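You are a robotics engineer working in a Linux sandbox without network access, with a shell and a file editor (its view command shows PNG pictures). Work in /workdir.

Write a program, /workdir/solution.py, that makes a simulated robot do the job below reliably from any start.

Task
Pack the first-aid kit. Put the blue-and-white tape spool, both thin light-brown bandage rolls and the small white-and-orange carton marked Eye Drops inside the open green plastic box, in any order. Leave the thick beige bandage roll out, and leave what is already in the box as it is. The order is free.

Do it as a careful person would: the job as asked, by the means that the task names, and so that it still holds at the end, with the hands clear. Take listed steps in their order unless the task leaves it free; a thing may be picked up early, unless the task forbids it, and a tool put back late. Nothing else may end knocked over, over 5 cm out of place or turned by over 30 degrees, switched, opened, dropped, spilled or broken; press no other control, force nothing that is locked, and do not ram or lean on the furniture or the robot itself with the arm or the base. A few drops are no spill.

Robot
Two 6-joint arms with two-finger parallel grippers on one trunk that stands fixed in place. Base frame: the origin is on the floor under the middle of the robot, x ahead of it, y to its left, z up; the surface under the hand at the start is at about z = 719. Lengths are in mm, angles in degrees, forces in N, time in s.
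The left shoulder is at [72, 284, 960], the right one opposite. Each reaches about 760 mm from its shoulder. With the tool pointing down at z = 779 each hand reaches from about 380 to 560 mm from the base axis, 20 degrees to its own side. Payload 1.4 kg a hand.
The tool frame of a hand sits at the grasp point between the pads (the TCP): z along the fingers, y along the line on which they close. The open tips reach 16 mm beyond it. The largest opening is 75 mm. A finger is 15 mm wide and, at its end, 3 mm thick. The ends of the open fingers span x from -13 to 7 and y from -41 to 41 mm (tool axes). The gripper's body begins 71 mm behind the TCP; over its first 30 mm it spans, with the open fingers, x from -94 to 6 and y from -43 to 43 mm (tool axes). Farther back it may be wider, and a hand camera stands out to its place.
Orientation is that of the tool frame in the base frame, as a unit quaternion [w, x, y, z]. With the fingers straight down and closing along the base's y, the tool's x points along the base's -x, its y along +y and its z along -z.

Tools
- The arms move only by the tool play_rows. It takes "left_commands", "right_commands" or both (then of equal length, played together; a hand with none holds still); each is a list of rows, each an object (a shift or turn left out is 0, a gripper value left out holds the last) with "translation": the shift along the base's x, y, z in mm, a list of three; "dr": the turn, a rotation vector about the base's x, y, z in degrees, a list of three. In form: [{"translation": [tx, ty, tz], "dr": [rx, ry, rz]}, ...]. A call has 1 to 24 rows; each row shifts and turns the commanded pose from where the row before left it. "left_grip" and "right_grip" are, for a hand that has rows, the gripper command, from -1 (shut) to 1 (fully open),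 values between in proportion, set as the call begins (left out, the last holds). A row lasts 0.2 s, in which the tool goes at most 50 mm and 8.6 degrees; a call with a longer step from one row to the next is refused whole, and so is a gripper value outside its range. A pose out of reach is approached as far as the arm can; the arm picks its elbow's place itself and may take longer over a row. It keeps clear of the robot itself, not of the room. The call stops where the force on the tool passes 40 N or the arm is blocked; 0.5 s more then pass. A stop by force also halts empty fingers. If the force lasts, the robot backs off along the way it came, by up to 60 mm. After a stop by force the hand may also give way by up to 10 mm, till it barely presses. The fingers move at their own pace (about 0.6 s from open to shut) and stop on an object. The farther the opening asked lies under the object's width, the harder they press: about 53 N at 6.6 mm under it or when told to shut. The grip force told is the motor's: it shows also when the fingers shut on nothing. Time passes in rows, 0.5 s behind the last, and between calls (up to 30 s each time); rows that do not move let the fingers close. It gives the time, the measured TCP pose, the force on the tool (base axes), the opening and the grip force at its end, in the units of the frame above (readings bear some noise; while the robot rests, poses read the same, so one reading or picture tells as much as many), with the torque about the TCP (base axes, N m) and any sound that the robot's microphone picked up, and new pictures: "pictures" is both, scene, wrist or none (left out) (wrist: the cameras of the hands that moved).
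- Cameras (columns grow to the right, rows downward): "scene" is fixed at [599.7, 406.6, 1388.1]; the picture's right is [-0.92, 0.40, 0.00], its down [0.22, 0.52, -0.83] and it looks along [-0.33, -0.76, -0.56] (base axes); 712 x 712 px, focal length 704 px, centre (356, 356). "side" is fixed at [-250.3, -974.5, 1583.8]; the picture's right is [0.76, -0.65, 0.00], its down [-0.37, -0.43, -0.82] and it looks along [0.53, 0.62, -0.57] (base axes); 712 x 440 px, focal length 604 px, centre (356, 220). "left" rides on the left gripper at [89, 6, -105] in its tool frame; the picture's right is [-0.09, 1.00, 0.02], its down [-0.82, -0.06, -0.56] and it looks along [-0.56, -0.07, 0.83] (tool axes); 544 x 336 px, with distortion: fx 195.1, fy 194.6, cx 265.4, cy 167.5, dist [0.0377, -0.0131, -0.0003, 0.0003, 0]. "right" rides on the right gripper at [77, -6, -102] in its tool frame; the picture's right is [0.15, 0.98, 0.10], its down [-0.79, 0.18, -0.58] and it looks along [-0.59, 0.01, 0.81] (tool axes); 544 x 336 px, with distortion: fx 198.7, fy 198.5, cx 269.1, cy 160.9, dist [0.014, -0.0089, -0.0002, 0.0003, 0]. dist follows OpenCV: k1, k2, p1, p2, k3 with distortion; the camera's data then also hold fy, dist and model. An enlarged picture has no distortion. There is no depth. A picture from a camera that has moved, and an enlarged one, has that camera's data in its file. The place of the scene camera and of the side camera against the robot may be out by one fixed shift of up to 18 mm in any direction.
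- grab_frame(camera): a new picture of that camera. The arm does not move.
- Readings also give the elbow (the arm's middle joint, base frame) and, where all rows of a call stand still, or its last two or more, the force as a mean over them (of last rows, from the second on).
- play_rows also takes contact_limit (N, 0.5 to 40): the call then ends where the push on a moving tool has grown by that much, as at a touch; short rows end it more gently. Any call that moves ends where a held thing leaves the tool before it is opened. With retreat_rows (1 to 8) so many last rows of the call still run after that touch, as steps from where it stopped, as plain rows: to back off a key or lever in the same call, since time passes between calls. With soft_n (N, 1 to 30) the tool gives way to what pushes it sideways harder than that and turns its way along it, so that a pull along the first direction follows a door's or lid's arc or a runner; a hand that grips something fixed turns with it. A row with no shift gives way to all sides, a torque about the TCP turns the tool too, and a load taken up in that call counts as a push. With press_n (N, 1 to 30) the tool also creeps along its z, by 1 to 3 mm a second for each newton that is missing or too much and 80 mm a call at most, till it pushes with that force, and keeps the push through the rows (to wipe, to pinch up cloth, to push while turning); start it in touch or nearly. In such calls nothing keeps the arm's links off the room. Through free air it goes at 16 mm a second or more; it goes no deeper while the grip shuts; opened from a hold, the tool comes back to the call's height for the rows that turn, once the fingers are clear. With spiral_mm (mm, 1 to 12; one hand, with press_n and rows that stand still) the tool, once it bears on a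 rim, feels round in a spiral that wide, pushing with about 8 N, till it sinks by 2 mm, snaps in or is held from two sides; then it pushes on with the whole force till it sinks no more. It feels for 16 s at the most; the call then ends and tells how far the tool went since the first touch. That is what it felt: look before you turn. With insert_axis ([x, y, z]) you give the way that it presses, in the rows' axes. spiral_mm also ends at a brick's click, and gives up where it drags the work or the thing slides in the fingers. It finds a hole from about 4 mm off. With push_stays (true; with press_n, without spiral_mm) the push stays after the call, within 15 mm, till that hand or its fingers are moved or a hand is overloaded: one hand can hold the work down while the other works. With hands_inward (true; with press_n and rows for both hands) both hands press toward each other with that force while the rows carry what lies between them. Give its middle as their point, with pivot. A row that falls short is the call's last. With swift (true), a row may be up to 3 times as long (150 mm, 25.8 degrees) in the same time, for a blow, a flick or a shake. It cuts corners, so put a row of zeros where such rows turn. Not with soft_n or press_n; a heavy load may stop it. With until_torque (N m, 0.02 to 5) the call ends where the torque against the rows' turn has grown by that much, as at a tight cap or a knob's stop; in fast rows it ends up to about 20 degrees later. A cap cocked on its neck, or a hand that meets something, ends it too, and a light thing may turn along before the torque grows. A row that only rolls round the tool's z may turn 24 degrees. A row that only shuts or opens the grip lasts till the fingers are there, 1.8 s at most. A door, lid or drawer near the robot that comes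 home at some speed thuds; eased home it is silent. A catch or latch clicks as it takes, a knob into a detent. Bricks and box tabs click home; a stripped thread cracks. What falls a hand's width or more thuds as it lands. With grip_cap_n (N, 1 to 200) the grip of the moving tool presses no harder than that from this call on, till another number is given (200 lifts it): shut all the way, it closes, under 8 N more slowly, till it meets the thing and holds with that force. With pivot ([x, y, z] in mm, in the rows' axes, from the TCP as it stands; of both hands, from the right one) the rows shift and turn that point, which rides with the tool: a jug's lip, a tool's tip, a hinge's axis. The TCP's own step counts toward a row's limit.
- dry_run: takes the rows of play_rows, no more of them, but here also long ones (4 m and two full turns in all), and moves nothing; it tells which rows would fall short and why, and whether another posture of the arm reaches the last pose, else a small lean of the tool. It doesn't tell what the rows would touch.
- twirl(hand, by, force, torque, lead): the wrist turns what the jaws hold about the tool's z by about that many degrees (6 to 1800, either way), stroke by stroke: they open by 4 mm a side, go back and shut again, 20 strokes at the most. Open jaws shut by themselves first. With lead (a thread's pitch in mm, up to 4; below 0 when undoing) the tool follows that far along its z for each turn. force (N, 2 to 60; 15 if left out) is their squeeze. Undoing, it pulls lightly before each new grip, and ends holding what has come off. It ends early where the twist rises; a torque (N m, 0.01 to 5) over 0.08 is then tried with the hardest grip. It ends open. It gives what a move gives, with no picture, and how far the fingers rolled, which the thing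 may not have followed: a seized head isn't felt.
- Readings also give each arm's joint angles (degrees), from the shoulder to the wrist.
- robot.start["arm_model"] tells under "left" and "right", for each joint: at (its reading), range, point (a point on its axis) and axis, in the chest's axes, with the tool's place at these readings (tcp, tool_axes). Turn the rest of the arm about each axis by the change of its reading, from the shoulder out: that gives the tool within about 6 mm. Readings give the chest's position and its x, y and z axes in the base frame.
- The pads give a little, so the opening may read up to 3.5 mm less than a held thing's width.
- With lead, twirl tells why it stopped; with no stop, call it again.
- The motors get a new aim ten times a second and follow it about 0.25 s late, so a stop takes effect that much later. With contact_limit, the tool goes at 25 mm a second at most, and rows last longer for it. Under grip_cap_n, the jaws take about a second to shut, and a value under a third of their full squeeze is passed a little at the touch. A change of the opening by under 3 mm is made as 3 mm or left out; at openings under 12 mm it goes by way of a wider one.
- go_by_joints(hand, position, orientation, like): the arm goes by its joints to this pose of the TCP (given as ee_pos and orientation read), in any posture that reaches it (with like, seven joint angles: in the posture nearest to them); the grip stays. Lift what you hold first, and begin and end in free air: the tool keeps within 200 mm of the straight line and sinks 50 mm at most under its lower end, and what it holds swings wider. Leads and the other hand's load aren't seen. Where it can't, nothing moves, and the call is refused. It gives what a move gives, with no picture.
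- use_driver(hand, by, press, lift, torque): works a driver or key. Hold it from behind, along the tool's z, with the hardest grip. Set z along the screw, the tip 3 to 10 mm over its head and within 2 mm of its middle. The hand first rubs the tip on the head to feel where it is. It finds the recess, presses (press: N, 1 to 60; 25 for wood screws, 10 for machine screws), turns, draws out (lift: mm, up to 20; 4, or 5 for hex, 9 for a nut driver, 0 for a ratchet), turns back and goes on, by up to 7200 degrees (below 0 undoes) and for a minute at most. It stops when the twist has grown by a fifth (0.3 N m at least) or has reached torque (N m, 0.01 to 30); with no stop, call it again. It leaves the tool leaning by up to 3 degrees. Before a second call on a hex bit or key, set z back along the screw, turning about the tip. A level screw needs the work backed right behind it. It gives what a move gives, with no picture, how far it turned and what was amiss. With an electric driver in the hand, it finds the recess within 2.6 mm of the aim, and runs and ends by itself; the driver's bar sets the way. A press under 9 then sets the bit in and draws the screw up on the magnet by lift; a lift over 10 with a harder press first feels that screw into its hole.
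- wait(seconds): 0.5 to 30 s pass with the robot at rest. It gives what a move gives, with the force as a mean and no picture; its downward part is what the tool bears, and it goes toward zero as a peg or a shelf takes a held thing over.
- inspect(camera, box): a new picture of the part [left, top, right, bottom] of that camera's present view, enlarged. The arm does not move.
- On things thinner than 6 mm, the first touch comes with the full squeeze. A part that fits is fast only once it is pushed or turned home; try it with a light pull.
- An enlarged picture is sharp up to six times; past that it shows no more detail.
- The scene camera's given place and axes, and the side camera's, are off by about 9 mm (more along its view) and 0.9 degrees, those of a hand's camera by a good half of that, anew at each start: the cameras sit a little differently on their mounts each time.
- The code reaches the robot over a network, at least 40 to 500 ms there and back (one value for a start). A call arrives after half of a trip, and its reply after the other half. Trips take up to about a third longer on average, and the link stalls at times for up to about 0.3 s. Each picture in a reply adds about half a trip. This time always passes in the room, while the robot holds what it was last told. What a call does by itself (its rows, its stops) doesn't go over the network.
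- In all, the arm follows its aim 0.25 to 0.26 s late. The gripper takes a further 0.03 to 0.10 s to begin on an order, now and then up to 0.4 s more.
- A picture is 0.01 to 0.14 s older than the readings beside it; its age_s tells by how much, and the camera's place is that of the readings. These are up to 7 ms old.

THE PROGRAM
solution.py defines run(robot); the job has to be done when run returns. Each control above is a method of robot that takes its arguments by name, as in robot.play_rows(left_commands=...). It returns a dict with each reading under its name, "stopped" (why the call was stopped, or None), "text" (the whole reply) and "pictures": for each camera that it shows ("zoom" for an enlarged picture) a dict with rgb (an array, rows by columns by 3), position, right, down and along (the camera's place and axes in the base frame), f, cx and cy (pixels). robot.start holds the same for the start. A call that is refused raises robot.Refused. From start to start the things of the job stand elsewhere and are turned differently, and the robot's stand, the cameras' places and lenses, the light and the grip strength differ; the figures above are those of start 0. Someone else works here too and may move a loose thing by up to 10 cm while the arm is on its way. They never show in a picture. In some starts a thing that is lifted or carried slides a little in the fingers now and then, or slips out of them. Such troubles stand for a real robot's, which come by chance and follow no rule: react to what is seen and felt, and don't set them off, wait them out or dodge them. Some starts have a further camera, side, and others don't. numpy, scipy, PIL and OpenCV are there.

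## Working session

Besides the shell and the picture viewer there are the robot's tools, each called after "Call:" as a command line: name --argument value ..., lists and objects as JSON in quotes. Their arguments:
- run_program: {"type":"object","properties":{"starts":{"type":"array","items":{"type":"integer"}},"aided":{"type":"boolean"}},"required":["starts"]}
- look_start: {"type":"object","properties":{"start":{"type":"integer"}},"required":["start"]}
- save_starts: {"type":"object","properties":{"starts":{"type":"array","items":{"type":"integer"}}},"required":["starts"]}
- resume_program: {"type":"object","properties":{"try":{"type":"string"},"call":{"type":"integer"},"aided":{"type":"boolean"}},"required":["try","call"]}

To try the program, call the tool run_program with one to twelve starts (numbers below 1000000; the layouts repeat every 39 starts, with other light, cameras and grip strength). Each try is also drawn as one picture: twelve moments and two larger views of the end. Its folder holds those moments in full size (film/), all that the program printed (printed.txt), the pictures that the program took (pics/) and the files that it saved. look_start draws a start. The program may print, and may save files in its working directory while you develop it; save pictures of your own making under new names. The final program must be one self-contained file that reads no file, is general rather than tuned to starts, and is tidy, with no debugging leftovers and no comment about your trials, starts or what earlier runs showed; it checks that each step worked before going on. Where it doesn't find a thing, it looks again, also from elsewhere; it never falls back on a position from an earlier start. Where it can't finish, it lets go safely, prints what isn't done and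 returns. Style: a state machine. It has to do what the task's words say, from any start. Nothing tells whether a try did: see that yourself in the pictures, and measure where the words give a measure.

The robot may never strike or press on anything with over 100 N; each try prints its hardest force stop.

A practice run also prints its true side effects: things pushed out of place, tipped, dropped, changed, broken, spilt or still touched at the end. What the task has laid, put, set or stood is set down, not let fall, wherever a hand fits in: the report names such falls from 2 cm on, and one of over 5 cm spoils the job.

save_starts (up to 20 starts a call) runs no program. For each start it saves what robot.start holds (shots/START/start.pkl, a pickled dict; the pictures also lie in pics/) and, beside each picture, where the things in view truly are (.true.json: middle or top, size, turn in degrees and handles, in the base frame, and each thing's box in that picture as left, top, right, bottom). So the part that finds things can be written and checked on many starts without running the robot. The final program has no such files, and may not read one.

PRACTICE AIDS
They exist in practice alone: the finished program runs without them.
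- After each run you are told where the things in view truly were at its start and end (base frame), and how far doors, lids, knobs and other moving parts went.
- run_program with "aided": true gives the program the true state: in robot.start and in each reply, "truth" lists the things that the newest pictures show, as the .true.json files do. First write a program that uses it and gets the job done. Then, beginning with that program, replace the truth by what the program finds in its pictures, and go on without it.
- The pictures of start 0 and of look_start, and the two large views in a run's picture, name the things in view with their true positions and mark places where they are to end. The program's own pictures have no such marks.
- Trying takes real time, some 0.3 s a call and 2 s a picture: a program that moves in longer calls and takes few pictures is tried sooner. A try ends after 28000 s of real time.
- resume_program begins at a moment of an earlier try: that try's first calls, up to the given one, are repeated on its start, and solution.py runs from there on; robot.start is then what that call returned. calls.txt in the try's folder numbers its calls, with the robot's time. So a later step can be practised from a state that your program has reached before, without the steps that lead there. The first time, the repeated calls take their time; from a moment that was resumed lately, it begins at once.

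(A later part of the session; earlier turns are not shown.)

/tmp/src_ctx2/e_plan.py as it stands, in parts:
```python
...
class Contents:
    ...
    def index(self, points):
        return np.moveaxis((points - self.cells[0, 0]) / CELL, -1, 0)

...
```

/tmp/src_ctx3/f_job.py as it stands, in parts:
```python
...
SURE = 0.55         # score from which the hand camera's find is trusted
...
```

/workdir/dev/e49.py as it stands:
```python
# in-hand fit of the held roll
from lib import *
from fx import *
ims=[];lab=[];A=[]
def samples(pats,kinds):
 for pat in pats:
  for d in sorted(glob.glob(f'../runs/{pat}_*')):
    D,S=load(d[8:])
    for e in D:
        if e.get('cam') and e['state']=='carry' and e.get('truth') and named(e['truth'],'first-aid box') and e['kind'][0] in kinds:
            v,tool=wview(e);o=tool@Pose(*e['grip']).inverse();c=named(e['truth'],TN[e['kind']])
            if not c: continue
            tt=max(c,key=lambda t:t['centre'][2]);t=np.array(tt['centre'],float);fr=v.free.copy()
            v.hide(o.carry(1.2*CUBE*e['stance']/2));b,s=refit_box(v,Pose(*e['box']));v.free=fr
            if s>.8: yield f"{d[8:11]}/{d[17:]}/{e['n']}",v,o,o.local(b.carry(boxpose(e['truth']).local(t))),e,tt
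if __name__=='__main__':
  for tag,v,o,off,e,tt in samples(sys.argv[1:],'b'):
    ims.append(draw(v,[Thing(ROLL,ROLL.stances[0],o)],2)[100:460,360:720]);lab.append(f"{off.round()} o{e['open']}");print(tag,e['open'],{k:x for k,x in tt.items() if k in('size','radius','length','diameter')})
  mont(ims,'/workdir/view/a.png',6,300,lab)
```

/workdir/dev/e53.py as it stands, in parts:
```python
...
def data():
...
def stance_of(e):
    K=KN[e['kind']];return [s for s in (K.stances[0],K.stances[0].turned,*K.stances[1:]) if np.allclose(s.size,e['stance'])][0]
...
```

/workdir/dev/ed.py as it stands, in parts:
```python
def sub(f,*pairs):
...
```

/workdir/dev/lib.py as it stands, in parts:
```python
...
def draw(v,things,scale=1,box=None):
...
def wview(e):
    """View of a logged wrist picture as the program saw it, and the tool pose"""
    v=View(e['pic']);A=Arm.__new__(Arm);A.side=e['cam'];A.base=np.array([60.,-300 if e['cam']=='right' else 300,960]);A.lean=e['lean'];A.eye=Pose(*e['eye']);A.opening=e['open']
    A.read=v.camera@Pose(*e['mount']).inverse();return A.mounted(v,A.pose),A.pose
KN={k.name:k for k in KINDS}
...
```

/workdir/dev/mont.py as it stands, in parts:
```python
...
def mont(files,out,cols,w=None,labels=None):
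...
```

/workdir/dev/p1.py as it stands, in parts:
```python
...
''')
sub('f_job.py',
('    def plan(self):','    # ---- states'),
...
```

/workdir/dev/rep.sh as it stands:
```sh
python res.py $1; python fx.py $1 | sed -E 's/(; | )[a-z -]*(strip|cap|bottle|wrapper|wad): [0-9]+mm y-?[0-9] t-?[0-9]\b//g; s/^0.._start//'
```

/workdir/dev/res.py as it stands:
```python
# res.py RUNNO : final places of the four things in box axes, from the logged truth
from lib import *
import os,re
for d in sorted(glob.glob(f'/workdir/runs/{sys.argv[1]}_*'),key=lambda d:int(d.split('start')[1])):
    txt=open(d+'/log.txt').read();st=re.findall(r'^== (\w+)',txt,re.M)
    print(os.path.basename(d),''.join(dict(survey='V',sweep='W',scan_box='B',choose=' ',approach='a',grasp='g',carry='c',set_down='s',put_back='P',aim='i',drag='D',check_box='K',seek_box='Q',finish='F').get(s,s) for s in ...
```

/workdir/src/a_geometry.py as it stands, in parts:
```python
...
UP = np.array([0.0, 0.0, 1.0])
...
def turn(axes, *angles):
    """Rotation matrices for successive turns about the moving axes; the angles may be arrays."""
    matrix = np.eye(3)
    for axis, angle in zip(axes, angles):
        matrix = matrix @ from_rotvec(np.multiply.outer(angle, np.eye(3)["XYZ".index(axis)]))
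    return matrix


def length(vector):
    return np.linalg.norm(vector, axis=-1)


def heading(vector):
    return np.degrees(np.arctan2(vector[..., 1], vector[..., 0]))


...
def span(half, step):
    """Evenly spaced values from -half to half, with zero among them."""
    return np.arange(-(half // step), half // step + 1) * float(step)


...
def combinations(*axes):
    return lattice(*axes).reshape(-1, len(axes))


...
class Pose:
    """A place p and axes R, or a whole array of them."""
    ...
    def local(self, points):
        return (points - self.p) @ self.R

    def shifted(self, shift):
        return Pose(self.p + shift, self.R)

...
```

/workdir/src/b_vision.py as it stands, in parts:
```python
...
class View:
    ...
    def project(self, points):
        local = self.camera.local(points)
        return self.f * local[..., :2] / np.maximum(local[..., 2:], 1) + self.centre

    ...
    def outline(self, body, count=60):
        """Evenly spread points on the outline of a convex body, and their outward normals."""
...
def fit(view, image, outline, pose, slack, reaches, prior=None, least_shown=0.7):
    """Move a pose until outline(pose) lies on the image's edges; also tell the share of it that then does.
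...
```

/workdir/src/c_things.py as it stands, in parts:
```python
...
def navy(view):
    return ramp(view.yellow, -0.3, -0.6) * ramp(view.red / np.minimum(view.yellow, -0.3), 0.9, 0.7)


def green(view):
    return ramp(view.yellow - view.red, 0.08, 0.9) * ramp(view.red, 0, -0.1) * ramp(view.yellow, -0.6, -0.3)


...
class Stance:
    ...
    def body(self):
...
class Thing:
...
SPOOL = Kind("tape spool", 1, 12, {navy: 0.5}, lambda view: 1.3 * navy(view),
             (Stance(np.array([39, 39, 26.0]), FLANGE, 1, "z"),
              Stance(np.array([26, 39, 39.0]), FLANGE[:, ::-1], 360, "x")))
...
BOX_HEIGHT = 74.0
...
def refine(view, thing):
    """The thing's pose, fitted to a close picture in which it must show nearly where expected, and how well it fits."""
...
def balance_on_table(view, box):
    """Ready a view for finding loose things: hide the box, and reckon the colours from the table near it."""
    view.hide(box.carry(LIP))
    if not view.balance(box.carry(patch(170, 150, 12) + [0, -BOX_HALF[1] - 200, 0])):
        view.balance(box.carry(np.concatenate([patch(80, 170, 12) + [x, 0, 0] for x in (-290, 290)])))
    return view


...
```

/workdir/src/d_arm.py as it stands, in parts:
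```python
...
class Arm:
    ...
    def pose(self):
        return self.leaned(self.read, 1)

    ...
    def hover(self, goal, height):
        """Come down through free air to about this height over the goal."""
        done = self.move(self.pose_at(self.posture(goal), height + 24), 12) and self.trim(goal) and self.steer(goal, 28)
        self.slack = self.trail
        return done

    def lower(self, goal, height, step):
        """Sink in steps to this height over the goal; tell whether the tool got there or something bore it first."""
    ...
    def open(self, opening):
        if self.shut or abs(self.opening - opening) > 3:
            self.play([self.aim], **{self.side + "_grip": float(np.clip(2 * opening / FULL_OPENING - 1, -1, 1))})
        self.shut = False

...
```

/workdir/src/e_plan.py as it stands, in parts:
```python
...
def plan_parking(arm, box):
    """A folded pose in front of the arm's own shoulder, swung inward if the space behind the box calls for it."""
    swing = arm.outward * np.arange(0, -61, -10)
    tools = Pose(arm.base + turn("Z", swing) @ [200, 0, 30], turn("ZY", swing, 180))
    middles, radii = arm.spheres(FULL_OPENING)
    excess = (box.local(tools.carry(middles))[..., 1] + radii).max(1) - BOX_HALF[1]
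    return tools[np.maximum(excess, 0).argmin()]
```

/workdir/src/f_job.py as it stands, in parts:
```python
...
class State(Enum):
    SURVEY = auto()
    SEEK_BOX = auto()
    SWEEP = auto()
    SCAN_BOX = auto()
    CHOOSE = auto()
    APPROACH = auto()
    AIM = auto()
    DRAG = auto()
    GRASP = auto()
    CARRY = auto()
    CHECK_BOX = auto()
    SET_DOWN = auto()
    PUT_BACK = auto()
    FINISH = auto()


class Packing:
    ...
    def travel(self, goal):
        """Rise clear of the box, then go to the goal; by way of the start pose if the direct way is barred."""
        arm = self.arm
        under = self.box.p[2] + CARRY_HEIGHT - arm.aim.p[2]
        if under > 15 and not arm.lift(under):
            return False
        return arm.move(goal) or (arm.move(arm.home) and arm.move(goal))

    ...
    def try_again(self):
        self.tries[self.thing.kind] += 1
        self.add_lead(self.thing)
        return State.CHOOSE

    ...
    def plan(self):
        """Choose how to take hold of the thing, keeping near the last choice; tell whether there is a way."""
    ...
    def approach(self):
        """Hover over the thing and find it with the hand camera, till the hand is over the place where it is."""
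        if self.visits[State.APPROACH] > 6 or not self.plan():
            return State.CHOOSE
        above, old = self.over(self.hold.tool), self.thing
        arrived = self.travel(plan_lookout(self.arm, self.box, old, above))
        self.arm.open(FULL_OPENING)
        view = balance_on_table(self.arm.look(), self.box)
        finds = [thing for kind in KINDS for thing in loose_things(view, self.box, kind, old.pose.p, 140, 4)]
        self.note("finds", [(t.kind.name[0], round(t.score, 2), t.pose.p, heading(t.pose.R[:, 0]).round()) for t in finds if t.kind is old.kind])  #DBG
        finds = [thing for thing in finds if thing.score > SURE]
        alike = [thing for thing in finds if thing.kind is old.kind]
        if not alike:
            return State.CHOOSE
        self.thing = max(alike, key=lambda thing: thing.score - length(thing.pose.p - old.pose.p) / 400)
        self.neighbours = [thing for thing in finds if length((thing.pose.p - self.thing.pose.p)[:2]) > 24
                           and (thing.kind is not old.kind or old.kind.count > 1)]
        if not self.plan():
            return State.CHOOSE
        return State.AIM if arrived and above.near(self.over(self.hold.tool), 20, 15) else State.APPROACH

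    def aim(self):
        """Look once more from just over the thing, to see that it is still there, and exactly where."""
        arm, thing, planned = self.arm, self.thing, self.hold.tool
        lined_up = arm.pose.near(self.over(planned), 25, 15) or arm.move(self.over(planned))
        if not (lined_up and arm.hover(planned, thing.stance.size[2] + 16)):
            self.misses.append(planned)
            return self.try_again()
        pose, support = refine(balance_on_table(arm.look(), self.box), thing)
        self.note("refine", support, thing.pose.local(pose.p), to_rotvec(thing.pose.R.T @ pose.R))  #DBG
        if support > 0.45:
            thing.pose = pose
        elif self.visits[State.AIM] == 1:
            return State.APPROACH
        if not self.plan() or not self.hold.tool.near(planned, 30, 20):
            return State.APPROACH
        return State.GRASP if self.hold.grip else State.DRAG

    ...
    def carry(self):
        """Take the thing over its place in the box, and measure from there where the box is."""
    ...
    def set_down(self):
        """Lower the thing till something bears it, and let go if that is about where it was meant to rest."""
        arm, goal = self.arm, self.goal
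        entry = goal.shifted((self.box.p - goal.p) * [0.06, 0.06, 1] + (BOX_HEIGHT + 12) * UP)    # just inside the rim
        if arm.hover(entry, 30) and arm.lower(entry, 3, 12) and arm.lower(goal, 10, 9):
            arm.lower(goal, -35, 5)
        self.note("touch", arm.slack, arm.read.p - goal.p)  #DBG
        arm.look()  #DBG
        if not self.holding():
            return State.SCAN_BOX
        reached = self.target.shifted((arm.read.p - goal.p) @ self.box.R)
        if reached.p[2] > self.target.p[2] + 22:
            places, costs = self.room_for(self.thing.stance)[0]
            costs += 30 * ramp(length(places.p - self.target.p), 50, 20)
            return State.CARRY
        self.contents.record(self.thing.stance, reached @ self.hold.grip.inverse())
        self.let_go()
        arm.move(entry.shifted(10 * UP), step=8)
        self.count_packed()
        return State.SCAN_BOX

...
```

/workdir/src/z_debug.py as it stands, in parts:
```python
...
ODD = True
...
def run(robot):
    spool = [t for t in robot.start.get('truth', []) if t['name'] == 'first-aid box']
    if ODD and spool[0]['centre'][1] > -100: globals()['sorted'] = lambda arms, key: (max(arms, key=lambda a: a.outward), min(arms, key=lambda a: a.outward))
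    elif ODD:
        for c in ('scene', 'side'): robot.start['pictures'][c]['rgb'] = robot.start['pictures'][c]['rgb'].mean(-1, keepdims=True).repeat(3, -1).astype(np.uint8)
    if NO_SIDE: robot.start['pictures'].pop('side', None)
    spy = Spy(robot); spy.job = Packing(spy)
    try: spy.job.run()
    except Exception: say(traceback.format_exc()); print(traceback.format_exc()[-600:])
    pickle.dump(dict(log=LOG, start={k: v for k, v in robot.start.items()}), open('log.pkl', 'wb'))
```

View /workdir/view/a.png

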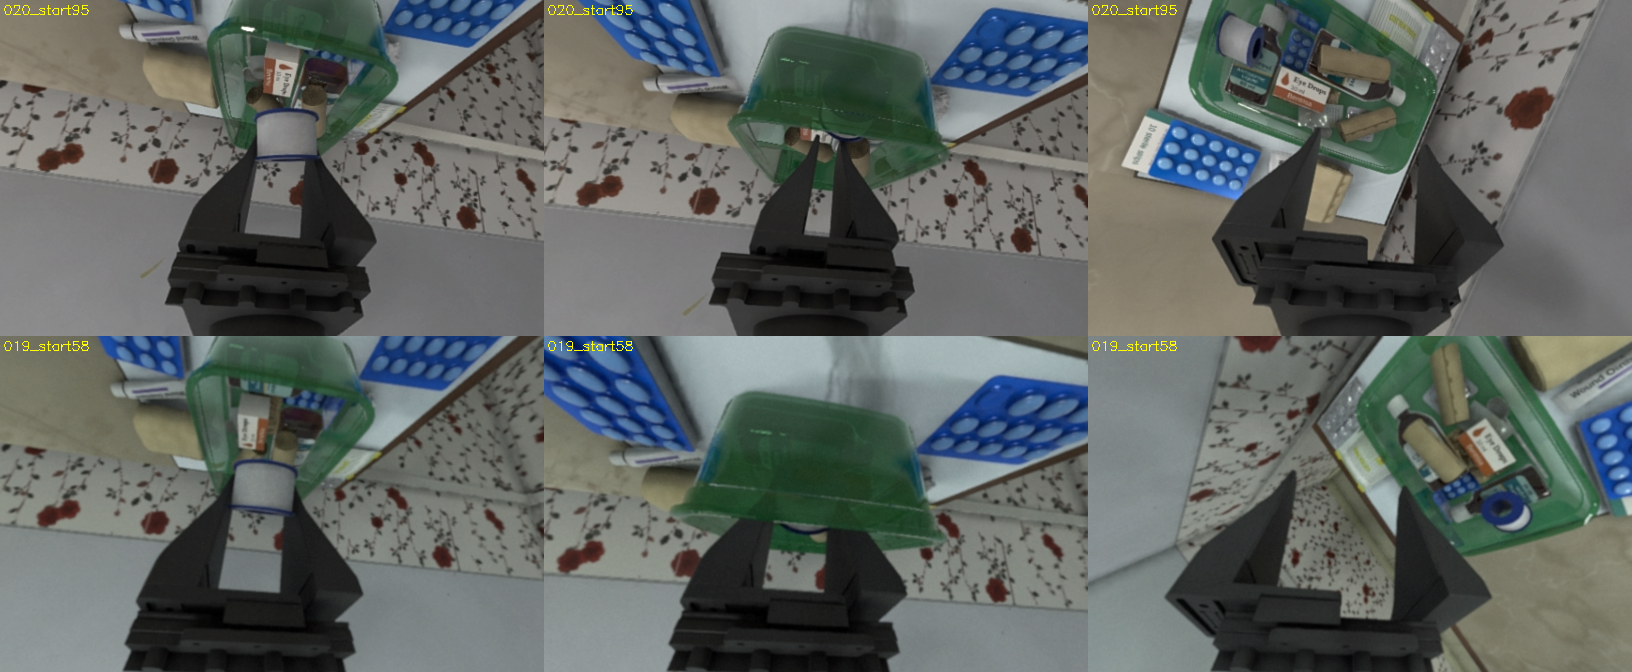

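```bash
cd /workdir/dev && cat > e67.py <<'E'
from e53 import *
import re
for tag,app,e,P in data():
    if e['kind'][0]!='t' or tag<'015': continue
    v,tool=wview(e);B=Pose(*e['box']);balance_on_table(v,B);t=Thing(SPOOL,stance_of(e),Pose(*e['thing']));Z=turn('Z',-heading(np.cross(tool.R[:,1],UP)))
    p,s=refine(v,t);im=SPOOL.contrast(v);p2,_=fit(v,im,lambda at:v.outline(at.carry(t.stance.marked)),p,[15,15,15,1,1,2],(5,3,3))
    r,st,n=tag.split('/');L=open(f'../runs/{r}_start{st}/log.txt').read();L=L[L.index(f' {n} picture'):];g=np.array(re.search(r'at grasp \[([^\]]*)',L).group(1).split(),float)
    print(tag,'pitch',round(np.degrees(np.arcsin((Z@tool.R[:,2])[0]))),'app',(Z@(t.pose.p-P))[::2],'ref',(Z@(p.p-P))[::2],'loose',(Z@(p2.p-P))[::2],'exec',(Z@g)[::2],re.search(r' o=([\d.]+)[^\n]*grip_cap',L).group(1))
E
python e67.py | sort -k3 -n
```

```text
020/119/126 pitch 0 app [-3.9  7.0] ref [-3.5  4.4] loose [-3.1  3.5] exec [-0.5  0.8] 38.2
016/80/174 pitch 10 app [-6.9  5.0] ref [-5.0  3.5] loose [-3.3  1.4] exec [-0.9 -3.1] 37.5
017/80/138 pitch 10 app [-6.9  5.6] ref [-6.1  4.1] loose [-5.3  3.1] exec [ 0.9  0.7] 38.4
017/58/232 pitch 16 app [ 2.8  5.0] ref [ 1.5  2.2] loose [-1.2  4.7] exec [-0.7  0.2] 40.0
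018/85/253 pitch 16 app [-9.1  9.1] ref [-6.3 10.2] loose [-2.4  6.5] exec [-0.6  0.0] 40.6
016/78/150 pitch 25 app [-4.2  0.5] ref [-3.7  1.1] loose [-2.9  0.5] exec [-1.7  0.3] 38.2
016/81/151 pitch 28 app [-2.1  0.8] ref [-1.7  0.7] loose [-1.7  0.7] exec [ 2.1 -0.7] 38.1
015/44/147 pitch 30 app [-4.8  1.0] ref [-2.8  1.4] loose [-1.6  0.5] exec [-1.7 -0.5] 38.0
017/83/157 pitch 30 app [-3.4 -1.1] ref [ 1.1  0.9] loose [ 1.2  0.8] exec [-1.3 -2.5] 37.9
018/58/411 pitch 33 app [ 6.6 -3.4] ref [ 1.6 -2.4] loose [-0.8 -0.9] exec [ 0.4 -0.6] 37.8
019/89/154 pitch 35 app [-2.5 -0.7] ref [ 0.5  0.9] loose [ 1.9  0.2] exec [ 1.1 -0.4] 38.5
015/50/147 pitch 37 app [-2.5 -0.9] ref [-1.3  1.7] loose [ 1.2  0.6] exec [ 1.0 -0.8] 38.5
016/53/157 pitch 40 app [-5.4 -4.6] ref [-3.0 -1.0] loose [ 1.1 -2.8] exec [ 0.7  0.0] 38.2
019/90/175 pitch 40 app [-7.5 -0.6] ref [-6.7  1.0] loose [-3.0 -0.5] exec [ 1.1 -2.0] 38.5
019/91/159 pitch 40 app [-2.5 -4.4] ref [ 1.4 -1.0] loose [ 2.6 -1.6] exec [ 2.5 -1.2] 38.6
019/92/152 pitch 40 app [-6.3 -6.0] ref [ 1.2  0.1] loose [ 5.9 -1.6] exec [-1.7 -0.3] 38.7
015/47/148 pitch 41 app [-7.3 -2.4] ref [-2.6  1.4] loose [ 2.7 -0.9] exec [-0.5  0.4] 38.2
016/57/152 pitch 42 app [ 4.1 -2.2] ref [ 5.9 -0.9] loose [ 5.6 -0.8] exec [ 0.5 -1.1] 37.5
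019/58/156 pitch 42 app [11.8 -5.6] ref [ 5.3 -2.6] loose [ 2.2 -1.3] exec [ 3.3  2.1] 37.1
016/55/149 pitch 43 app [-7.5  0.4] ref [ 0.8  4.5] loose [ 2.5  3.9] exec [-0.9 -0.5] 38.4
016/58/154 pitch 43 app [12.7 -3.6] ref [ 4.7 -1.7] loose [ 1.9 -0.4] exec [ 1.0  6.1] 35.2
017/57/157 pitch 43 app [ 6.7 -0.7] ref [ 6.8  0.7] loose [ 6.7  0.7] exec [ 0.7  0.1] 37.8
015/45/148 pitch 45 app [-2.7 -1.3] ref [-0.8 -1.4] loose [ 2.1 -2.7] exec [ 2.3 -0.2] 38.1
015/48/149 pitch 45 app [ 3.1  3.0] ref [ 2.9  2.1] loose [ 3.5  1.8] exec [ 0.7 -0.1] 39.1
015/51/155 pitch 45 app [-0.9 -2.5] ref [ 0.8  0.6] loose [ 3.1 -0.3] exec [ 0.9 -0.2] 38.2
016/51/152 pitch 45 app [-2.6 -3.6] ref [-1.8 -0.3] loose [ 0.1 -1.1] exec [ 0.6  0.2] 38.0
016/79/156 pitch 45 app [-0.4 -5.5] ref [ 3.2 -1.7] loose [ 2.7 -1.5] exec [ 0.8  0.5] 37.9
017/48/160 pitch 45 app [ 1.9  3.4] ref [ 1.9  0.9] loose [ 2.7  0.5] exec [-1.1 -0.7] 39.0
017/82/160 pitch 45 app [-1.8 -2.9] ref [ 2.0  0.2] loose [ 5.6 -1.1] exec [ 0.0  0.5] 38.1
017/84/153 pitch 45 app [ 1.2 -1.1] ref [ 0.4 -0.1] loose [ 2.1 -0.8] exec [-0.4 -1.5] 38.4
019/86/169 pitch 45 app [-5.8 -2.9] ref [-3.0  2.5] loose [ 2.5  0.7] exec [-0.7 -2.7] 38.2
019/88/173 pitch 45 app [-7.8 -4.5] ref [ 1.1 -1.0] loose [ 4.3 -2.2] exec [-2.4 -2.7] 37.6
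019/94/155 pitch 45 app [-1.6 -3.3] ref [-1.3  1.4] loose [ 0.1  0.9] exec [ 0.2  0.7] 38.1
019/97/162 pitch 45 app [ 7.4  0.7] ref [ 4.1  1.7] loose [ 3.3  2.0] exec [ 1.4  0.8] 38.7
020/96/180 pitch 45 app [ 2.3  0.1] ref [ 1.6  0.3] loose [ 2.9 -0.2] exec [-0.8 -0.4] 37.4
015/49/160 pitch 47 app [-1.4 -1.8] ref [ 3.3  1.6] loose [ 5.3  1.0] exec [-5.2 -2.3] 37.8
015/52/158 pitch 47 app [-2.8 -2.0] ref [-0.2 -1.0] loose [ 2.4 -1.9] exec [ 0.3 -4.1] 38.7
016/56/155 pitch 47 app [ 1.1  1.6] ref [-0.4  2.1] loose [ 3.5  0.7] exec [ 0.7 -0.9] 39.1
020/95/179 pitch 47 app [11.4 -1.5] ref [15.7 -1.2] loose [18.1 -2.0] exec [ 2.9  1.0] 36.8
018/87/213 pitch 50 app [-1.4 -7.4] ref [-0.8 -7.9] loose [-2.1 -7.5] exec [-0.8 -0.4] 38.0
019/93/230 pitch 51 app [ 7.7  4.8] ref [ 2.5  2.3] loose [ 0.4  3.3] exec [ 0.4 -1.4] 39.6
```

```bash
cd /workdir/dev && cat > e68.py <<'E'
from e49 import *
from e53 import stance_of
R=[]
for tag,v,o,off,e,tt in samples(['01[5-9]','02*'],sys.argv[1]):
    K=KN[e['kind']];st=stance_of(e);body=st.body() if K is SPOOL else st.marked
    im=np.dstack([1.3*navy(v),-6*v.yellow,2*v.light,-3*green(v)])
    F=[fit(v,im,lambda at:v.outline(at.carry(body)),Pose(o.carry(s),o.R),[8,1,5,2,5,1],(5,4,3,2),prior=o,least_shown=.5) for s in combinations(span(16,8),[0],span(6,6))]
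    p,s=max(F,key=lambda f:f[1]-length(f[0].p-o.p)/150);m=o.local(p.p);R.append([*off[::2],*(m-off)[::2],s])
    c=v.project(o.p)*2;I=cv2.getRectSubPix(draw(v,[Thing(K,replace(st,marked=body),p,s)],2),(230,190),tuple(map(float,c)));A.append((-abs(m-off)[0],I,f'{tag[1:6]} {off[0]:.0f} {m[0]:.0f} s{s:.2f}'))
R=np.array(R);print(len(R),R.mean(0),R.std(0),np.abs(R).max(0));print(R[np.argsort(R[:,0])][[0,1,2,3,-2,-1]])
A.sort(key=lambda a:a[0]);mont([a[1] for a in A[:14]],'/workdir/view/a.png',7,None,[a[2] for a in A[:14]])
E
python e68.py t
```

```text
42 [-1.8  0.7  1.8  0.4  1.0] [ 5.8  3.3  4.1  1.7  0.0] [ 20.0  10.4  12.7   3.9   1.0]
[[-20.0   1.0   2.4  -2.3   1.0]
 [-19.7   1.5  12.7   0.0   0.8]
 [-10.1   0.8   4.8  -2.1   1.0]
 [ -9.5  -0.6   4.7   2.5   1.0]
 [  7.0  -2.2  -2.3   0.4   1.0]
 [ 10.2  -6.9  -1.7   1.2   1.0]]
```

View /workdir/view/a.png

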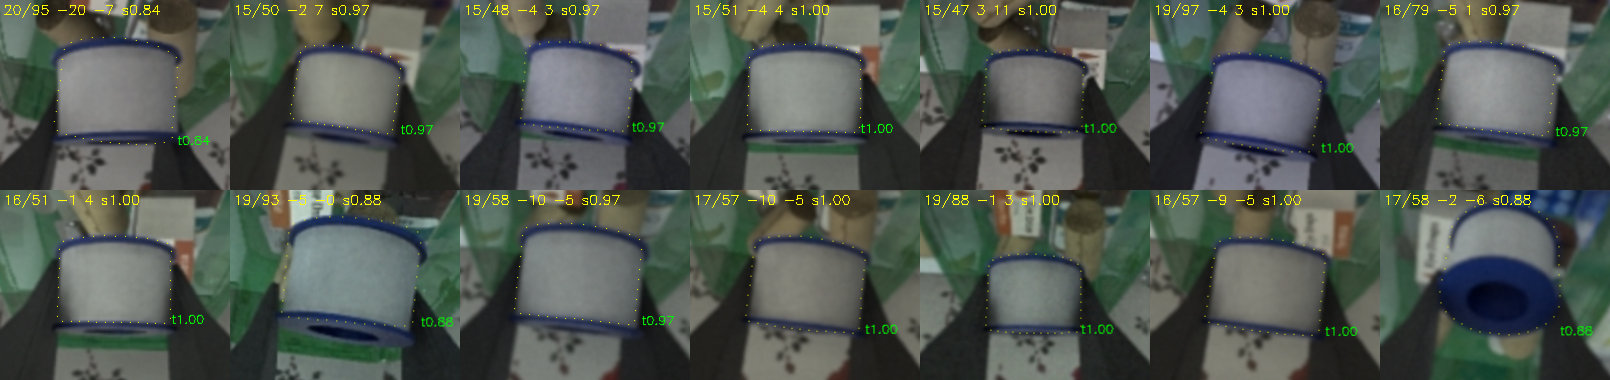

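```bash
cd /workdir/dev && python - <<'E'
from ed import sub
sub('f_job.py',('        entry = goal.shifted(','            arm.lower(goal, -35, 5)'),'''        slant = (self.box.p - goal.p) * [0.2, 0.2, 1] + (BOX_HEIGHT + 12) * UP      # leads up well inside the rim
        entry, halfway = goal.shifted(slant), goal.shifted(0.5 * slant)
        if arm.hover(entry, 30) and arm.lower(entry, 3, 12) and arm.lower(halfway, 3, 9) and arm.lower(goal, 10, 9):
''','entry.shifted(10 * UP)','entry',
'''    AIM = auto()
''','''    CHANGE_ARMS = auto()
    AIM = auto()
''',
'''        if self.visits[State.APPROACH] > 6 or not self.plan():
            return State.CHOOSE
''','''        if self.visits[State.APPROACH] > 6:
            return self.try_again()
        if not self.plan():
            return State.CHANGE_ARMS
''','''        if not self.plan():
            return State.CHOOSE
        return State.AIM if''','''        if not self.plan():
            return State.CHANGE_ARMS
        return State.AIM if''',
'''    def aim(self):''','''    def change_arms(self):
        """Hand the job over if the other arm is nearer to a thing that this one can't grip, and reaches the box."""
        places = np.array([self.thing.pose.p, self.box.p])
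        if self.thing.score < SURE or length(places - self.idle.base).max() > length(places[0] - self.arm.base):
            return State.CHOOSE
        self.travel(plan_parking(self.arm, self.box))
        self.arm, self.idle = self.idle, self.arm
        self.try_again()
        return State.CHECK_BOX

    def aim(self):''')
sub('z_debug.py','    elif ODD:','    elif ODD > 1:')
E
bash build.sh debug
```

```text
1536 lines
```

Call:
run_program --starts '[119,117,118,120,121,122,123,134]' --aided true

```text
start 119: the program ran to its end; ended at 574 s after 234 calls; force stops 0; side effects: none; picture: runs/021_start119/film.png
truly, at the start (base frame, mm): tape spool middle [340.0, 92.0, 741.0], turned 174.0 degrees; first-aid box middle [478.0, 13.0, 765.0], turned -38.0 degrees; bandage roll middle [247.0, -74.0, 740.0]; bandage roll middle [346.0, -117.0, 739.0]; eye drop carton middle [236.0, -338.0, 743.0], turned 17.0 degrees; tablet strip middle [316.0, -5.0, 730.0], turned 56.0 degrees; cotton wool wad middle [389.0, 35.0, 736.0]; short tablet strip middle [395.0, 0.0, 747.0], turned 142.0 degrees; bottle cap middle [393.0, -25.0, 743.0], turned 52.0 degrees; cotton bud pouch middle [416.0, 139.0, 735.0]; cut tablet strip middle [424.0, -8.0, 733.0], turned -38.0 degrees; antiseptic bottle middle [470.0, 58.0, 746.0], turned -37.0 degrees; antiseptic bottle middle [427.0, -51.0, 743.0], turned 52.0 degrees; vitamin strip middle [475.0, -13.0, 734.0], turned -37.0 degrees; bottle cap middle [506.0, 105.0, 746.0], turned -37.0 degrees; empty foil wrapper middle [504.0, -4.0, 737.0], its own corners [[480.0, -25.0, 737.0], [508.0, -36.0, 737.0], [529.0, 18.0, 736.0], [501.0, 29.0, 736.0]], 100% lying open
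truly, at the end (base frame, mm): tape spool middle [509.0, 22.0, 749.0], turned 93.0 degrees; first-aid box middle [477.0, 13.0, 765.0], turned -37.0 degrees; bandage roll middle [464.0, 45.0, 774.0]; bandage roll middle [539.0, 67.0, 746.0]; eye drop carton middle [464.0, -20.0, 752.0], turned 54.0 degrees; cotton bud pouch middle [416.0, 139.0, 735.0]; cotton wool wad middle [389.0, 35.0, 736.0]; tablet strip middle [316.0, -5.0, 730.0], turned 56.0 degrees; antiseptic bottle middle [426.0, -52.0, 743.0], turned 53.0 degrees; foil tablet strip middle [476.0, 197.0, 731.0], turned -40.0 degrees; bottle cap middle [391.0, -27.0, 743.0], turned 53.0 degrees; short tablet strip middle [394.0, -1.0, 747.0], turned 142.0 degrees; plaster pack middle [513.0, -148.0, 733.0], turned -63.0 degrees; tablet strip middle [523.0, -143.0, 741.0], turned -62.0 degrees; antiseptic bottle middle [468.0, 57.0, 746.0], turned -37.0 degrees; bottle cap middle [504.0, 104.0, 746.0], turned -37.0 degrees
truly, parts that move: left bench drawer slides from 0 (shut) to 330 (open) mm: 0 at the start, 0 to 0 on the way, 0 at the end

start 117: the program ran to its end; ended at 470 s after 210 calls; force stops 0; side effects: none; picture: runs/021_start117/film.png
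truly, at the start (base frame, mm): tape spool middle [626.0, -308.0, 732.0], turned -93.0 degrees; first-aid box middle [542.0, -437.0, 756.0], turned -137.0 degrees; bandage roll middle [492.0, -195.0, 732.0]; bandage roll middle [435.0, -286.0, 731.0]; eye drop carton middle [343.0, -101.0, 734.0], turned 91.0 degrees; tablet strip middle [382.0, -457.0, 733.0], turned -164.0 degrees; plaster pack middle [380.0, -447.0, 725.0], turned -165.0 degrees; tube cap middle [403.0, -540.0, 730.0], turned -41.0 degrees; ointment tube middle [428.0, -510.0, 725.0], turned -41.0 degrees; antiseptic bottle middle [486.0, -376.0, 735.0], turned -47.0 degrees; crepe bandage middle [471.0, -541.0, 741.0]; medicine spoon middle [483.0, -450.0, 726.0], turned -135.0 degrees; vitamin strip middle [517.0, -430.0, 725.0], turned -136.0 degrees; empty foil wrapper middle [521.0, -460.0, 729.0], its own corners [[504.0, -432.0, 728.0], [489.0, -459.0, 729.0], [539.0, -488.0, 728.0], [554.0, -461.0, 727.0]], 100% lying open; bottle cap middle [518.0, -347.0, 735.0], turned -47.0 degrees; cut tablet strip middle [530.0, -380.0, 725.0], turned -137.0 degrees
truly, at the end (base frame, mm): tape spool middle [481.0, -384.0, 760.0], turned -95.0 degrees; first-aid box middle [542.0, -436.0, 756.0], turned -137.0 degrees; bandage roll middle [565.0, -423.0, 765.0]; bandage roll middle [573.0, -501.0, 739.0]; eye drop carton middle [509.0, -425.0, 743.0], turned -48.0 degrees; tablet strip middle [382.0, -457.0, 733.0], turned -164.0 degrees; plaster pack middle [380.0, -447.0, 725.0], turned -165.0 degrees; tube cap middle [403.0, -540.0, 730.0], turned -41.0 degrees; ointment tube middle [428.0, -510.0, 725.0], turned -41.0 degrees; antiseptic bottle middle [486.0, -378.0, 735.0], turned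 -47.0 degrees; crepe bandage middle [471.0, -541.0, 741.0]; medicine spoon middle [483.0, -450.0, 726.0], turned -135.0 degrees; vitamin strip middle [517.0, -429.0, 725.0], turned -136.0 degrees; empty foil wrapper middle [524.0, -464.0, 728.0], its own corners [[508.0, -435.0, 728.0], [491.0, -461.0, 729.0], [539.0, -493.0, 727.0], [556.0, -467.0, 727.0]], 100% lying open; bottle cap middle [517.0, -349.0, 735.0], turned -47.0 degrees; cut tablet strip middle [530.0, -380.0, 725.0], turned -137.0 degrees
truly, parts that move: left bench drawer slides from 0 (shut) to 330 (open) mm: 0 at the start, 0 to 0 on the way, 0 at the end

start 118: the program ran to its end; ended at 424 s after 216 calls; force stops 0; side effects: none; picture: runs/021_start118/film.png
truly, at the start (base frame, mm): tape spool middle [685.0, -350.0, 736.0], turned 135.0 degrees; first-aid box middle [587.0, -453.0, 760.0], turned -138.0 degrees; bandage roll middle [542.0, -211.0, 736.0]; bandage roll middle [483.0, -301.0, 735.0]; eye drop carton middle [254.0, -202.0, 738.0], turned 16.0 degrees; plaster pack middle [426.0, -469.0, 729.0], turned -127.0 degrees; tablet strip middle [434.0, -476.0, 737.0], turned -127.0 degrees; antiseptic bottle middle [532.0, -392.0, 739.0], turned -48.0 degrees; left bench drawer middle [187.0, -330.0, 594.0], slid to 0.0 (shut 0.0, open 330.0); tube cap middle [445.0, -553.0, 734.0], turned -42.0 degrees; ointment tube middle [471.0, -524.0, 729.0], turned -42.0 degrees; bottle cap middle [564.0, -363.0, 738.0], turned -48.0 degrees; medicine spoon middle [528.0, -465.0, 730.0], turned -137.0 degrees; short tablet strip middle [589.0, -369.0, 742.0], turned 41.0 degrees; cut tablet strip middle [576.0, -397.0, 729.0], turned -138.0 degrees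; vitamin strip middle [562.0, -446.0, 729.0], turned -137.0 degrees
truly, at the end (base frame, mm): tape spool middle [526.0, -386.0, 763.0], turned 138.0 degrees; first-aid box middle [588.0, -450.0, 760.0], turned -139.0 degrees; bandage roll middle [614.0, -443.0, 769.0]; bandage roll middle [606.0, -511.0, 742.0]; eye drop carton middle [560.0, -435.0, 747.0], turned -48.0 degrees; plaster pack middle [426.0, -469.0, 729.0], turned -127.0 degrees; tablet strip middle [434.0, -476.0, 737.0], turned -127.0 degrees; antiseptic bottle middle [534.0, -388.0, 739.0], turned -48.0 degrees; left bench drawer middle [187.0, -330.0, 594.0], slid to 0.0 (shut 0.0, open 330.0); tube cap middle [445.0, -553.0, 734.0], turned -42.0 degrees; ointment tube middle [471.0, -524.0, 729.0], turned -42.0 degrees; bottle cap middle [566.0, -359.0, 738.0], turned -48.0 degrees; medicine spoon middle [529.0, -462.0, 730.0], turned -137.0 degrees; short tablet strip middle [592.0, -366.0, 742.0], turned 41.0 degrees; vitamin strip middle [563.0, -443.0, 729.0], turned -138.0 degrees; cut tablet strip middle [578.0, -394.0, 729.0], turned -139.0 degrees
truly, parts that move: left bench drawer slides from 0 (shut) to 330 (open) mm: 0 at the start, 0 to 0 on the way, 0 at the end

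start 120: the program ran to its end; ended at 393 s after 214 calls; force stops 0; side effects: none; picture: runs/021_start120/film.png
truly, at the start (base frame, mm): tape spool middle [655.0, -240.0, 742.0], turned -15.0 degrees; first-aid box middle [570.0, -387.0, 766.0], turned -135.0 degrees; bandage roll middle [514.0, -147.0, 741.0]; bandage roll middle [459.0, -239.0, 740.0]; eye drop carton middle [374.0, -228.0, 744.0], turned 32.0 degrees; tablet strip middle [416.0, -406.0, 742.0], turned -146.0 degrees; plaster pack middle [410.0, -397.0, 734.0], turned -146.0 degrees; tube cap middle [433.0, -493.0, 740.0], turned -40.0 degrees; ointment tube middle [458.0, -463.0, 734.0], turned -40.0 degrees; antiseptic bottle middle [513.0, -328.0, 744.0], turned -45.0 degrees; medicine spoon middle [512.0, -402.0, 735.0], turned -134.0 degrees; crepe bandage middle [502.0, -493.0, 750.0]; bottle cap middle [544.0, -298.0, 744.0], turned -45.0 degrees; vitamin strip middle [545.0, -380.0, 735.0], turned -135.0 degrees; empty foil wrapper middle [550.0, -411.0, 738.0], its own corners [[532.0, -383.0, 738.0], [517.0, -410.0, 738.0], [568.0, -438.0, 737.0], [583.0, -411.0, 737.0]], 100% lying open; cut tablet strip middle [557.0, -331.0, 734.0], turned -135.0 degrees
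truly, at the end (base frame, mm): tape spool middle [502.0, -328.0, 769.0], turned -52.0 degrees; first-aid box middle [570.0, -387.0, 766.0], turned -135.0 degrees; bandage roll middle [587.0, -437.0, 749.0]; bandage roll middle [601.0, -372.0, 774.0]; eye drop carton middle [537.0, -379.0, 753.0], turned -45.0 degrees; tablet strip middle [416.0, -406.0, 742.0], turned -146.0 degrees; plaster pack middle [410.0, -397.0, 734.0], turned -146.0 degrees; tube cap middle [433.0, -493.0, 740.0], turned -40.0 degrees; ointment tube middle [458.0, -463.0, 734.0], turned -40.0 degrees; antiseptic bottle middle [514.0, -328.0, 744.0], turned -45.0 degrees; medicine spoon middle [512.0, -402.0, 735.0], turned -134.0 degrees; crepe bandage middle [502.0, -493.0, 750.0]; vitamin strip middle [545.0, -380.0, 735.0], turned -135.0 degrees; bottle cap middle [545.0, -297.0, 744.0], turned -45.0 degrees; empty foil wrapper middle [549.0, -410.0, 738.0], its own corners [[531.0, -383.0, 738.0], [516.0, -410.0, 738.0], [567.0, -437.0, 737.0], [582.0, -410.0, 737.0]], 100% lying open; cut tablet strip middle [557.0, -331.0, 734.0], turned -135.0 degrees

start 121: the program ran to its end; ended at 431 s after 220 calls; force stops 0; side effects: none; picture: runs/021_start121/film.png
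truly, at the start (base frame, mm): tape spool middle [706.0, -231.0, 729.0], turned 30.0 degrees; first-aid box middle [643.0, -351.0, 753.0], turned -130.0 degrees; bandage roll middle [563.0, -118.0, 729.0]; bandage roll middle [517.0, -216.0, 728.0]; eye drop carton middle [463.0, -67.0, 731.0], turned -25.0 degrees; plaster pack middle [487.0, -382.0, 722.0], turned -130.0 degrees; tablet strip middle [495.0, -389.0, 730.0], turned -129.0 degrees; antiseptic bottle middle [580.0, -299.0, 732.0], turned -39.0 degrees; bottle cap middle [607.0, -265.0, 732.0], turned -39.0 degrees; ointment tube middle [539.0, -438.0, 722.0], turned -34.0 degrees; tube cap middle [517.0, -471.0, 727.0], turned -34.0 degrees; left bench drawer middle [230.0, -288.0, 587.0], slid to 0.0 (shut 0.0, open 330.0); medicine spoon middle [586.0, -372.0, 723.0], turned -128.0 degrees; short tablet strip middle [632.0, -267.0, 735.0], turned 50.0 degrees; cut tablet strip middle [624.0, -297.0, 722.0], turned -129.0 degrees; vitamin strip middle [617.0, -347.0, 722.0], turned -129.0 degrees
truly, at the end (base frame, mm): tape spool middle [612.0, -335.0, 768.0], turned 34.0 degrees; first-aid box middle [644.0, -350.0, 753.0], turned -130.0 degrees; bandage roll middle [700.0, -381.0, 757.0]; bandage roll middle [676.0, -414.0, 736.0]; eye drop carton middle [619.0, -351.0, 740.0], turned -30.0 degrees; plaster pack middle [487.0, -382.0, 722.0], turned -130.0 degrees; tablet strip middle [495.0, -389.0, 730.0], turned -129.0 degrees; antiseptic bottle middle [581.0, -297.0, 732.0], turned -40.0 degrees; bottle cap middle [608.0, -264.0, 732.0], turned -40.0 degrees; ointment tube middle [539.0, -438.0, 722.0], turned -34.0 degrees; tube cap middle [517.0, -471.0, 727.0], turned -34.0 degrees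; left bench drawer middle [230.0, -288.0, 587.0], slid to 0.0 (shut 0.0, open 330.0); medicine spoon middle [587.0, -371.0, 723.0], turned -128.0 degrees; short tablet strip middle [634.0, -266.0, 735.0], turned 50.0 degrees; cut tablet strip middle [626.0, -295.0, 722.0], turned -129.0 degrees; tablet strip middle [630.0, -189.0, 719.0], turned -36.0 degrees
truly, parts that move: left bench drawer slides from 0 (shut) to 330 (open) mm: 0 at the start, 0 to 0 on the way, 0 at the end

start 122: the program ran to its end; ended at 414 s after 215 calls; force stops 0; side effects: none; picture: runs/021_start122/film.png
truly, at the start (base frame, mm): tape spool middle [668.0, -245.0, 738.0], turned -164.0 degrees; first-aid box middle [591.0, -375.0, 762.0], turned -133.0 degrees; bandage roll middle [525.0, -137.0, 737.0]; bandage roll middle [474.0, -231.0, 737.0]; eye drop carton middle [354.0, -253.0, 740.0], turned -36.0 degrees; plaster pack middle [434.0, -393.0, 730.0], turned -144.0 degrees; tablet strip middle [440.0, -402.0, 738.0], turned -144.0 degrees; antiseptic bottle middle [532.0, -318.0, 740.0], turned -43.0 degrees; tube cap middle [458.0, -486.0, 736.0], turned -37.0 degrees; ointment tube middle [482.0, -455.0, 731.0], turned -37.0 degrees; medicine spoon middle [533.0, -392.0, 731.0], turned -132.0 degrees; short tablet strip middle [586.0, -290.0, 744.0], turned 46.0 degrees; vitamin strip middle [565.0, -369.0, 731.0], turned -132.0 degrees; cut tablet strip middle [575.0, -319.0, 730.0], turned -133.0 degrees; left bench drawer middle [182.0, -286.0, 595.0], slid to 0.0 (shut 0.0, open 330.0); crepe bandage middle [527.0, -484.0, 747.0]
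truly, at the end (base frame, mm): tape spool middle [530.0, -322.0, 766.0], turned -179.0 degrees; first-aid box middle [592.0, -374.0, 762.0], turned -133.0 degrees; bandage roll middle [614.0, -428.0, 745.0]; bandage roll middle [629.0, -362.0, 770.0]; eye drop carton middle [574.0, -377.0, 749.0], turned -47.0 degrees; plaster pack middle [434.0, -393.0, 730.0], turned -144.0 degrees; tablet strip middle [440.0, -402.0, 738.0], turned -144.0 degrees; antiseptic bottle middle [537.0, -320.0, 740.0], turned -40.0 degrees; tube cap middle [458.0, -486.0, 736.0], turned -37.0 degrees; ointment tube middle [482.0, -455.0, 731.0], turned -37.0 degrees; medicine spoon middle [534.0, -391.0, 731.0], turned -132.0 degrees; short tablet strip middle [588.0, -290.0, 744.0], turned 48.0 degrees; vitamin strip middle [570.0, -371.0, 731.0], turned -133.0 degrees; crepe bandage middle [527.0, -484.0, 747.0]; left bench drawer middle [182.0, -286.0, 595.0], slid to 0.0 (shut 0.0, open 330.0); empty foil wrapper middle [574.0, -402.0, 734.0], its own corners [[556.0, -374.0, 734.0], [541.0, -401.0, 734.0], [591.0, -430.0, 733.0], [607.0, -403.0, 733.0]], 100% lying open
truly, parts that move: left bench drawer slides from 0 (shut) to 330 (open) mm: 0 at the start, 0 to 0 on the way, 0 at the end

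start 123: the program ran to its end; ended at 395 s after 205 calls; force stops 0; side effects: none; picture: runs/021_start123/film.png
truly, at the start (base frame, mm): tape spool middle [692.0, -308.0, 731.0], turned 138.0 degrees; first-aid box middle [605.0, -428.0, 755.0], turned -138.0 degrees; bandage roll middle [560.0, -186.0, 731.0]; bandage roll middle [501.0, -276.0, 730.0]; eye drop carton middle [506.0, -161.0, 733.0], turned 177.0 degrees; plaster pack middle [442.0, -432.0, 724.0], turned -137.0 degrees; tablet strip middle [449.0, -440.0, 732.0], turned -136.0 degrees; antiseptic bottle middle [551.0, -367.0, 734.0], turned -48.0 degrees; ointment tube middle [490.0, -499.0, 724.0], turned -42.0 degrees; tube cap middle [464.0, -528.0, 729.0], turned -42.0 degrees; bottle cap middle [583.0, -338.0, 734.0], turned -48.0 degrees; medicine spoon middle [546.0, -441.0, 725.0], turned -136.0 degrees; short tablet strip middle [607.0, -344.0, 737.0], turned 42.0 degrees; cut tablet strip middle [594.0, -371.0, 724.0], turned -138.0 degrees; vitamin strip middle [580.0, -421.0, 724.0], turned -137.0 degrees; tablet strip middle [616.0, -266.0, 721.0], turned -44.0 degrees
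truly, at the end (base frame, mm): tape spool middle [539.0, -366.0, 759.0], turned 131.0 degrees; first-aid box middle [605.0, -428.0, 755.0], turned -138.0 degrees; bandage roll middle [629.0, -422.0, 764.0]; bandage roll middle [644.0, -487.0, 737.0]; eye drop carton middle [587.0, -442.0, 743.0], turned 133.0 degrees; plaster pack middle [442.0, -432.0, 724.0], turned -137.0 degrees; tablet strip middle [449.0, -440.0, 732.0], turned -136.0 degrees; antiseptic bottle middle [550.0, -367.0, 734.0], turned -48.0 degrees; ointment tube middle [490.0, -499.0, 724.0], turned -42.0 degrees; tube cap middle [464.0, -528.0, 729.0], turned -42.0 degrees; bottle cap middle [582.0, -338.0, 734.0], turned -48.0 degrees; medicine spoon middle [546.0, -440.0, 725.0], turned -137.0 degrees; short tablet strip middle [607.0, -343.0, 737.0], turned 42.0 degrees; cut tablet strip middle [594.0, -371.0, 724.0], turned -138.0 degrees; vitamin strip middle [581.0, -420.0, 724.0], turned -137.0 degrees; tablet strip middle [616.0, -266.0, 721.0], turned -44.0 degrees

start 134: the program ran to its end; ended at 458 s after 216 calls; force stops 0; side effects: none; picture: runs/021_start134/film.png
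truly, at the start (base frame, mm): tape spool middle [730.0, -250.0, 736.0], turned 84.0 degrees; first-aid box middle [647.0, -387.0, 760.0], turned -132.0 degrees; bandage roll middle [579.0, -150.0, 736.0]; bandage roll middle [529.0, -246.0, 735.0]; eye drop carton middle [541.0, -53.0, 738.0], turned 105.0 degrees; plaster pack middle [482.0, -407.0, 729.0], turned -139.0 degrees; tablet strip middle [489.0, -415.0, 737.0], turned -138.0 degrees; tube cap middle [516.0, -501.0, 734.0], turned -37.0 degrees; antiseptic bottle middle [587.0, -332.0, 739.0], turned -42.0 degrees; ointment tube middle [539.0, -469.0, 729.0], turned -37.0 degrees; medicine spoon middle [590.0, -405.0, 730.0], turned -131.0 degrees; crepe bandage middle [584.0, -497.0, 745.0]; vitamin strip middle [621.0, -382.0, 729.0], turned -132.0 degrees; cut tablet strip middle [631.0, -332.0, 729.0], turned -132.0 degrees; short tablet strip middle [641.0, -303.0, 742.0], turned 47.0 degrees; empty foil wrapper middle [628.0, -412.0, 733.0], its own corners [[609.0, -386.0, 732.0], [596.0, -414.0, 733.0], [648.0, -439.0, 732.0], [661.0, -411.0, 731.0]], 100% lying open
truly, at the end (base frame, mm): tape spool middle [662.0, -359.0, 770.0], turned 134.0 degrees; first-aid box middle [651.0, -390.0, 760.0], turned -132.0 degrees; bandage roll middle [577.0, -345.0, 763.0]; bandage roll middle [694.0, -442.0, 742.0]; eye drop carton middle [618.0, -385.0, 747.0], turned -40.0 degrees; plaster pack middle [482.0, -407.0, 729.0], turned -139.0 degrees; tablet strip middle [489.0, -415.0, 737.0], turned -138.0 degrees; tube cap middle [516.0, -501.0, 734.0], turned -37.0 degrees; ointment tube middle [539.0, -469.0, 729.0], turned -37.0 degrees; antiseptic bottle middle [590.0, -335.0, 739.0], turned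 -41.0 degrees; medicine spoon middle [593.0, -409.0, 730.0], turned -130.0 degrees; crepe bandage middle [584.0, -497.0, 745.0]; vitamin strip middle [624.0, -383.0, 729.0], turned -131.0 degrees; cut tablet strip middle [633.0, -335.0, 729.0], turned -131.0 degrees; short tablet strip middle [643.0, -306.0, 742.0], turned 48.0 degrees; empty foil wrapper middle [631.0, -414.0, 732.0], its own corners [[611.0, -387.0, 732.0], [598.0, -416.0, 733.0], [651.0, -440.0, 731.0], [664.0, -411.0, 731.0]], 100% lying open
```

```bash
cd /workdir/dev && bash rep.sh 021; grep -c STOP ../runs/021_*/log.txt | tr '\n' ' '
```

```text
021_start117 VKB aigcsB aigcsB aigcsB aigcsB V F 
021_start118 VKB aigcsB aaiaaigcsB aigcsB aigcsB V F 
021_start119 VKB aigcsB achange_armsKB aigcsB aaaaaaa aigcsB aaigcsB V F 
021_start120 VKB aigcsB aiaaigcsB aigcsB aigcsB V F 
021_start121 VKB aigcsB aigcsB aigcsB aigcscsB V F 
021_start122 VKB aigcsB aigcscsB aigcsB aigcsB V F 
021_start123 VKB aigcsB aigcsB aigcsB aigcsB V F 
021_start134 VKB aigcsB aigcsB aigcsB aigcsB V F 
117 band(-26,6,46)y100t2 band(22,69,20)y71t0 eye (17,-31,24)y89t0 tape(9,-80,41)y42t4 |
118 band(-24,12,46)y99t1 band(26,58,19)y71t1 eye (11,-30,24)y91t1 tape(5,-89,40)y97t5 | first-aid box: 3mm y-1 t0; medicine spoon: 3mm y0 t0
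119 band(-30,18,46)y94t1 band(17,80,18)y157t2 eye (9,-34,24)y91t1 tape(20,26,21)y130t3 |
120 band(-33,11,45)y107t1 band(23,47,20)y69t2 eye (18,-29,24)y90t0 tape(6,-90,40)y83t6 |; tablet strip: 241mm y-76 t0
121 band(-12,63,41)y117t2 band(28,66,20)y70t0 eye (17,-19,24)y100t0 tape(9,-34,52)y164t0 |; tablet strip: 242mm y-87 t0
122 band(-34,19,45)y108t1 band(24,53,20)y65t1 eye (14,-11,24)y86t0 tape(4,-81,41)y134t4 |
123 band(-22,12,46)y99t1 band(10,70,19)y137t2 eye (23,-2,25)y91t0 tape(8,-90,41)y89t6 |
134 band(10,67,19)y90t1 band(16,-85,40)y9t3 eye (18,-28,24)y92t0 tape(-30,-13,47)y86t4 | first-aid box: 5mm y0 t0; medicine spoon: 5mm y1 t0
../runs/021_start117/log.txt:0 ../runs/021_start118/log.txt:0 ../runs/021_start119/log.txt:0 ../runs/021_start120/log.txt:0 ../runs/021_start121/log.txt:0 ../runs/021_start122/log.txt:0 ../runs/021_start123/log.txt:0 ../runs/021_start134/log.txt:0 
```

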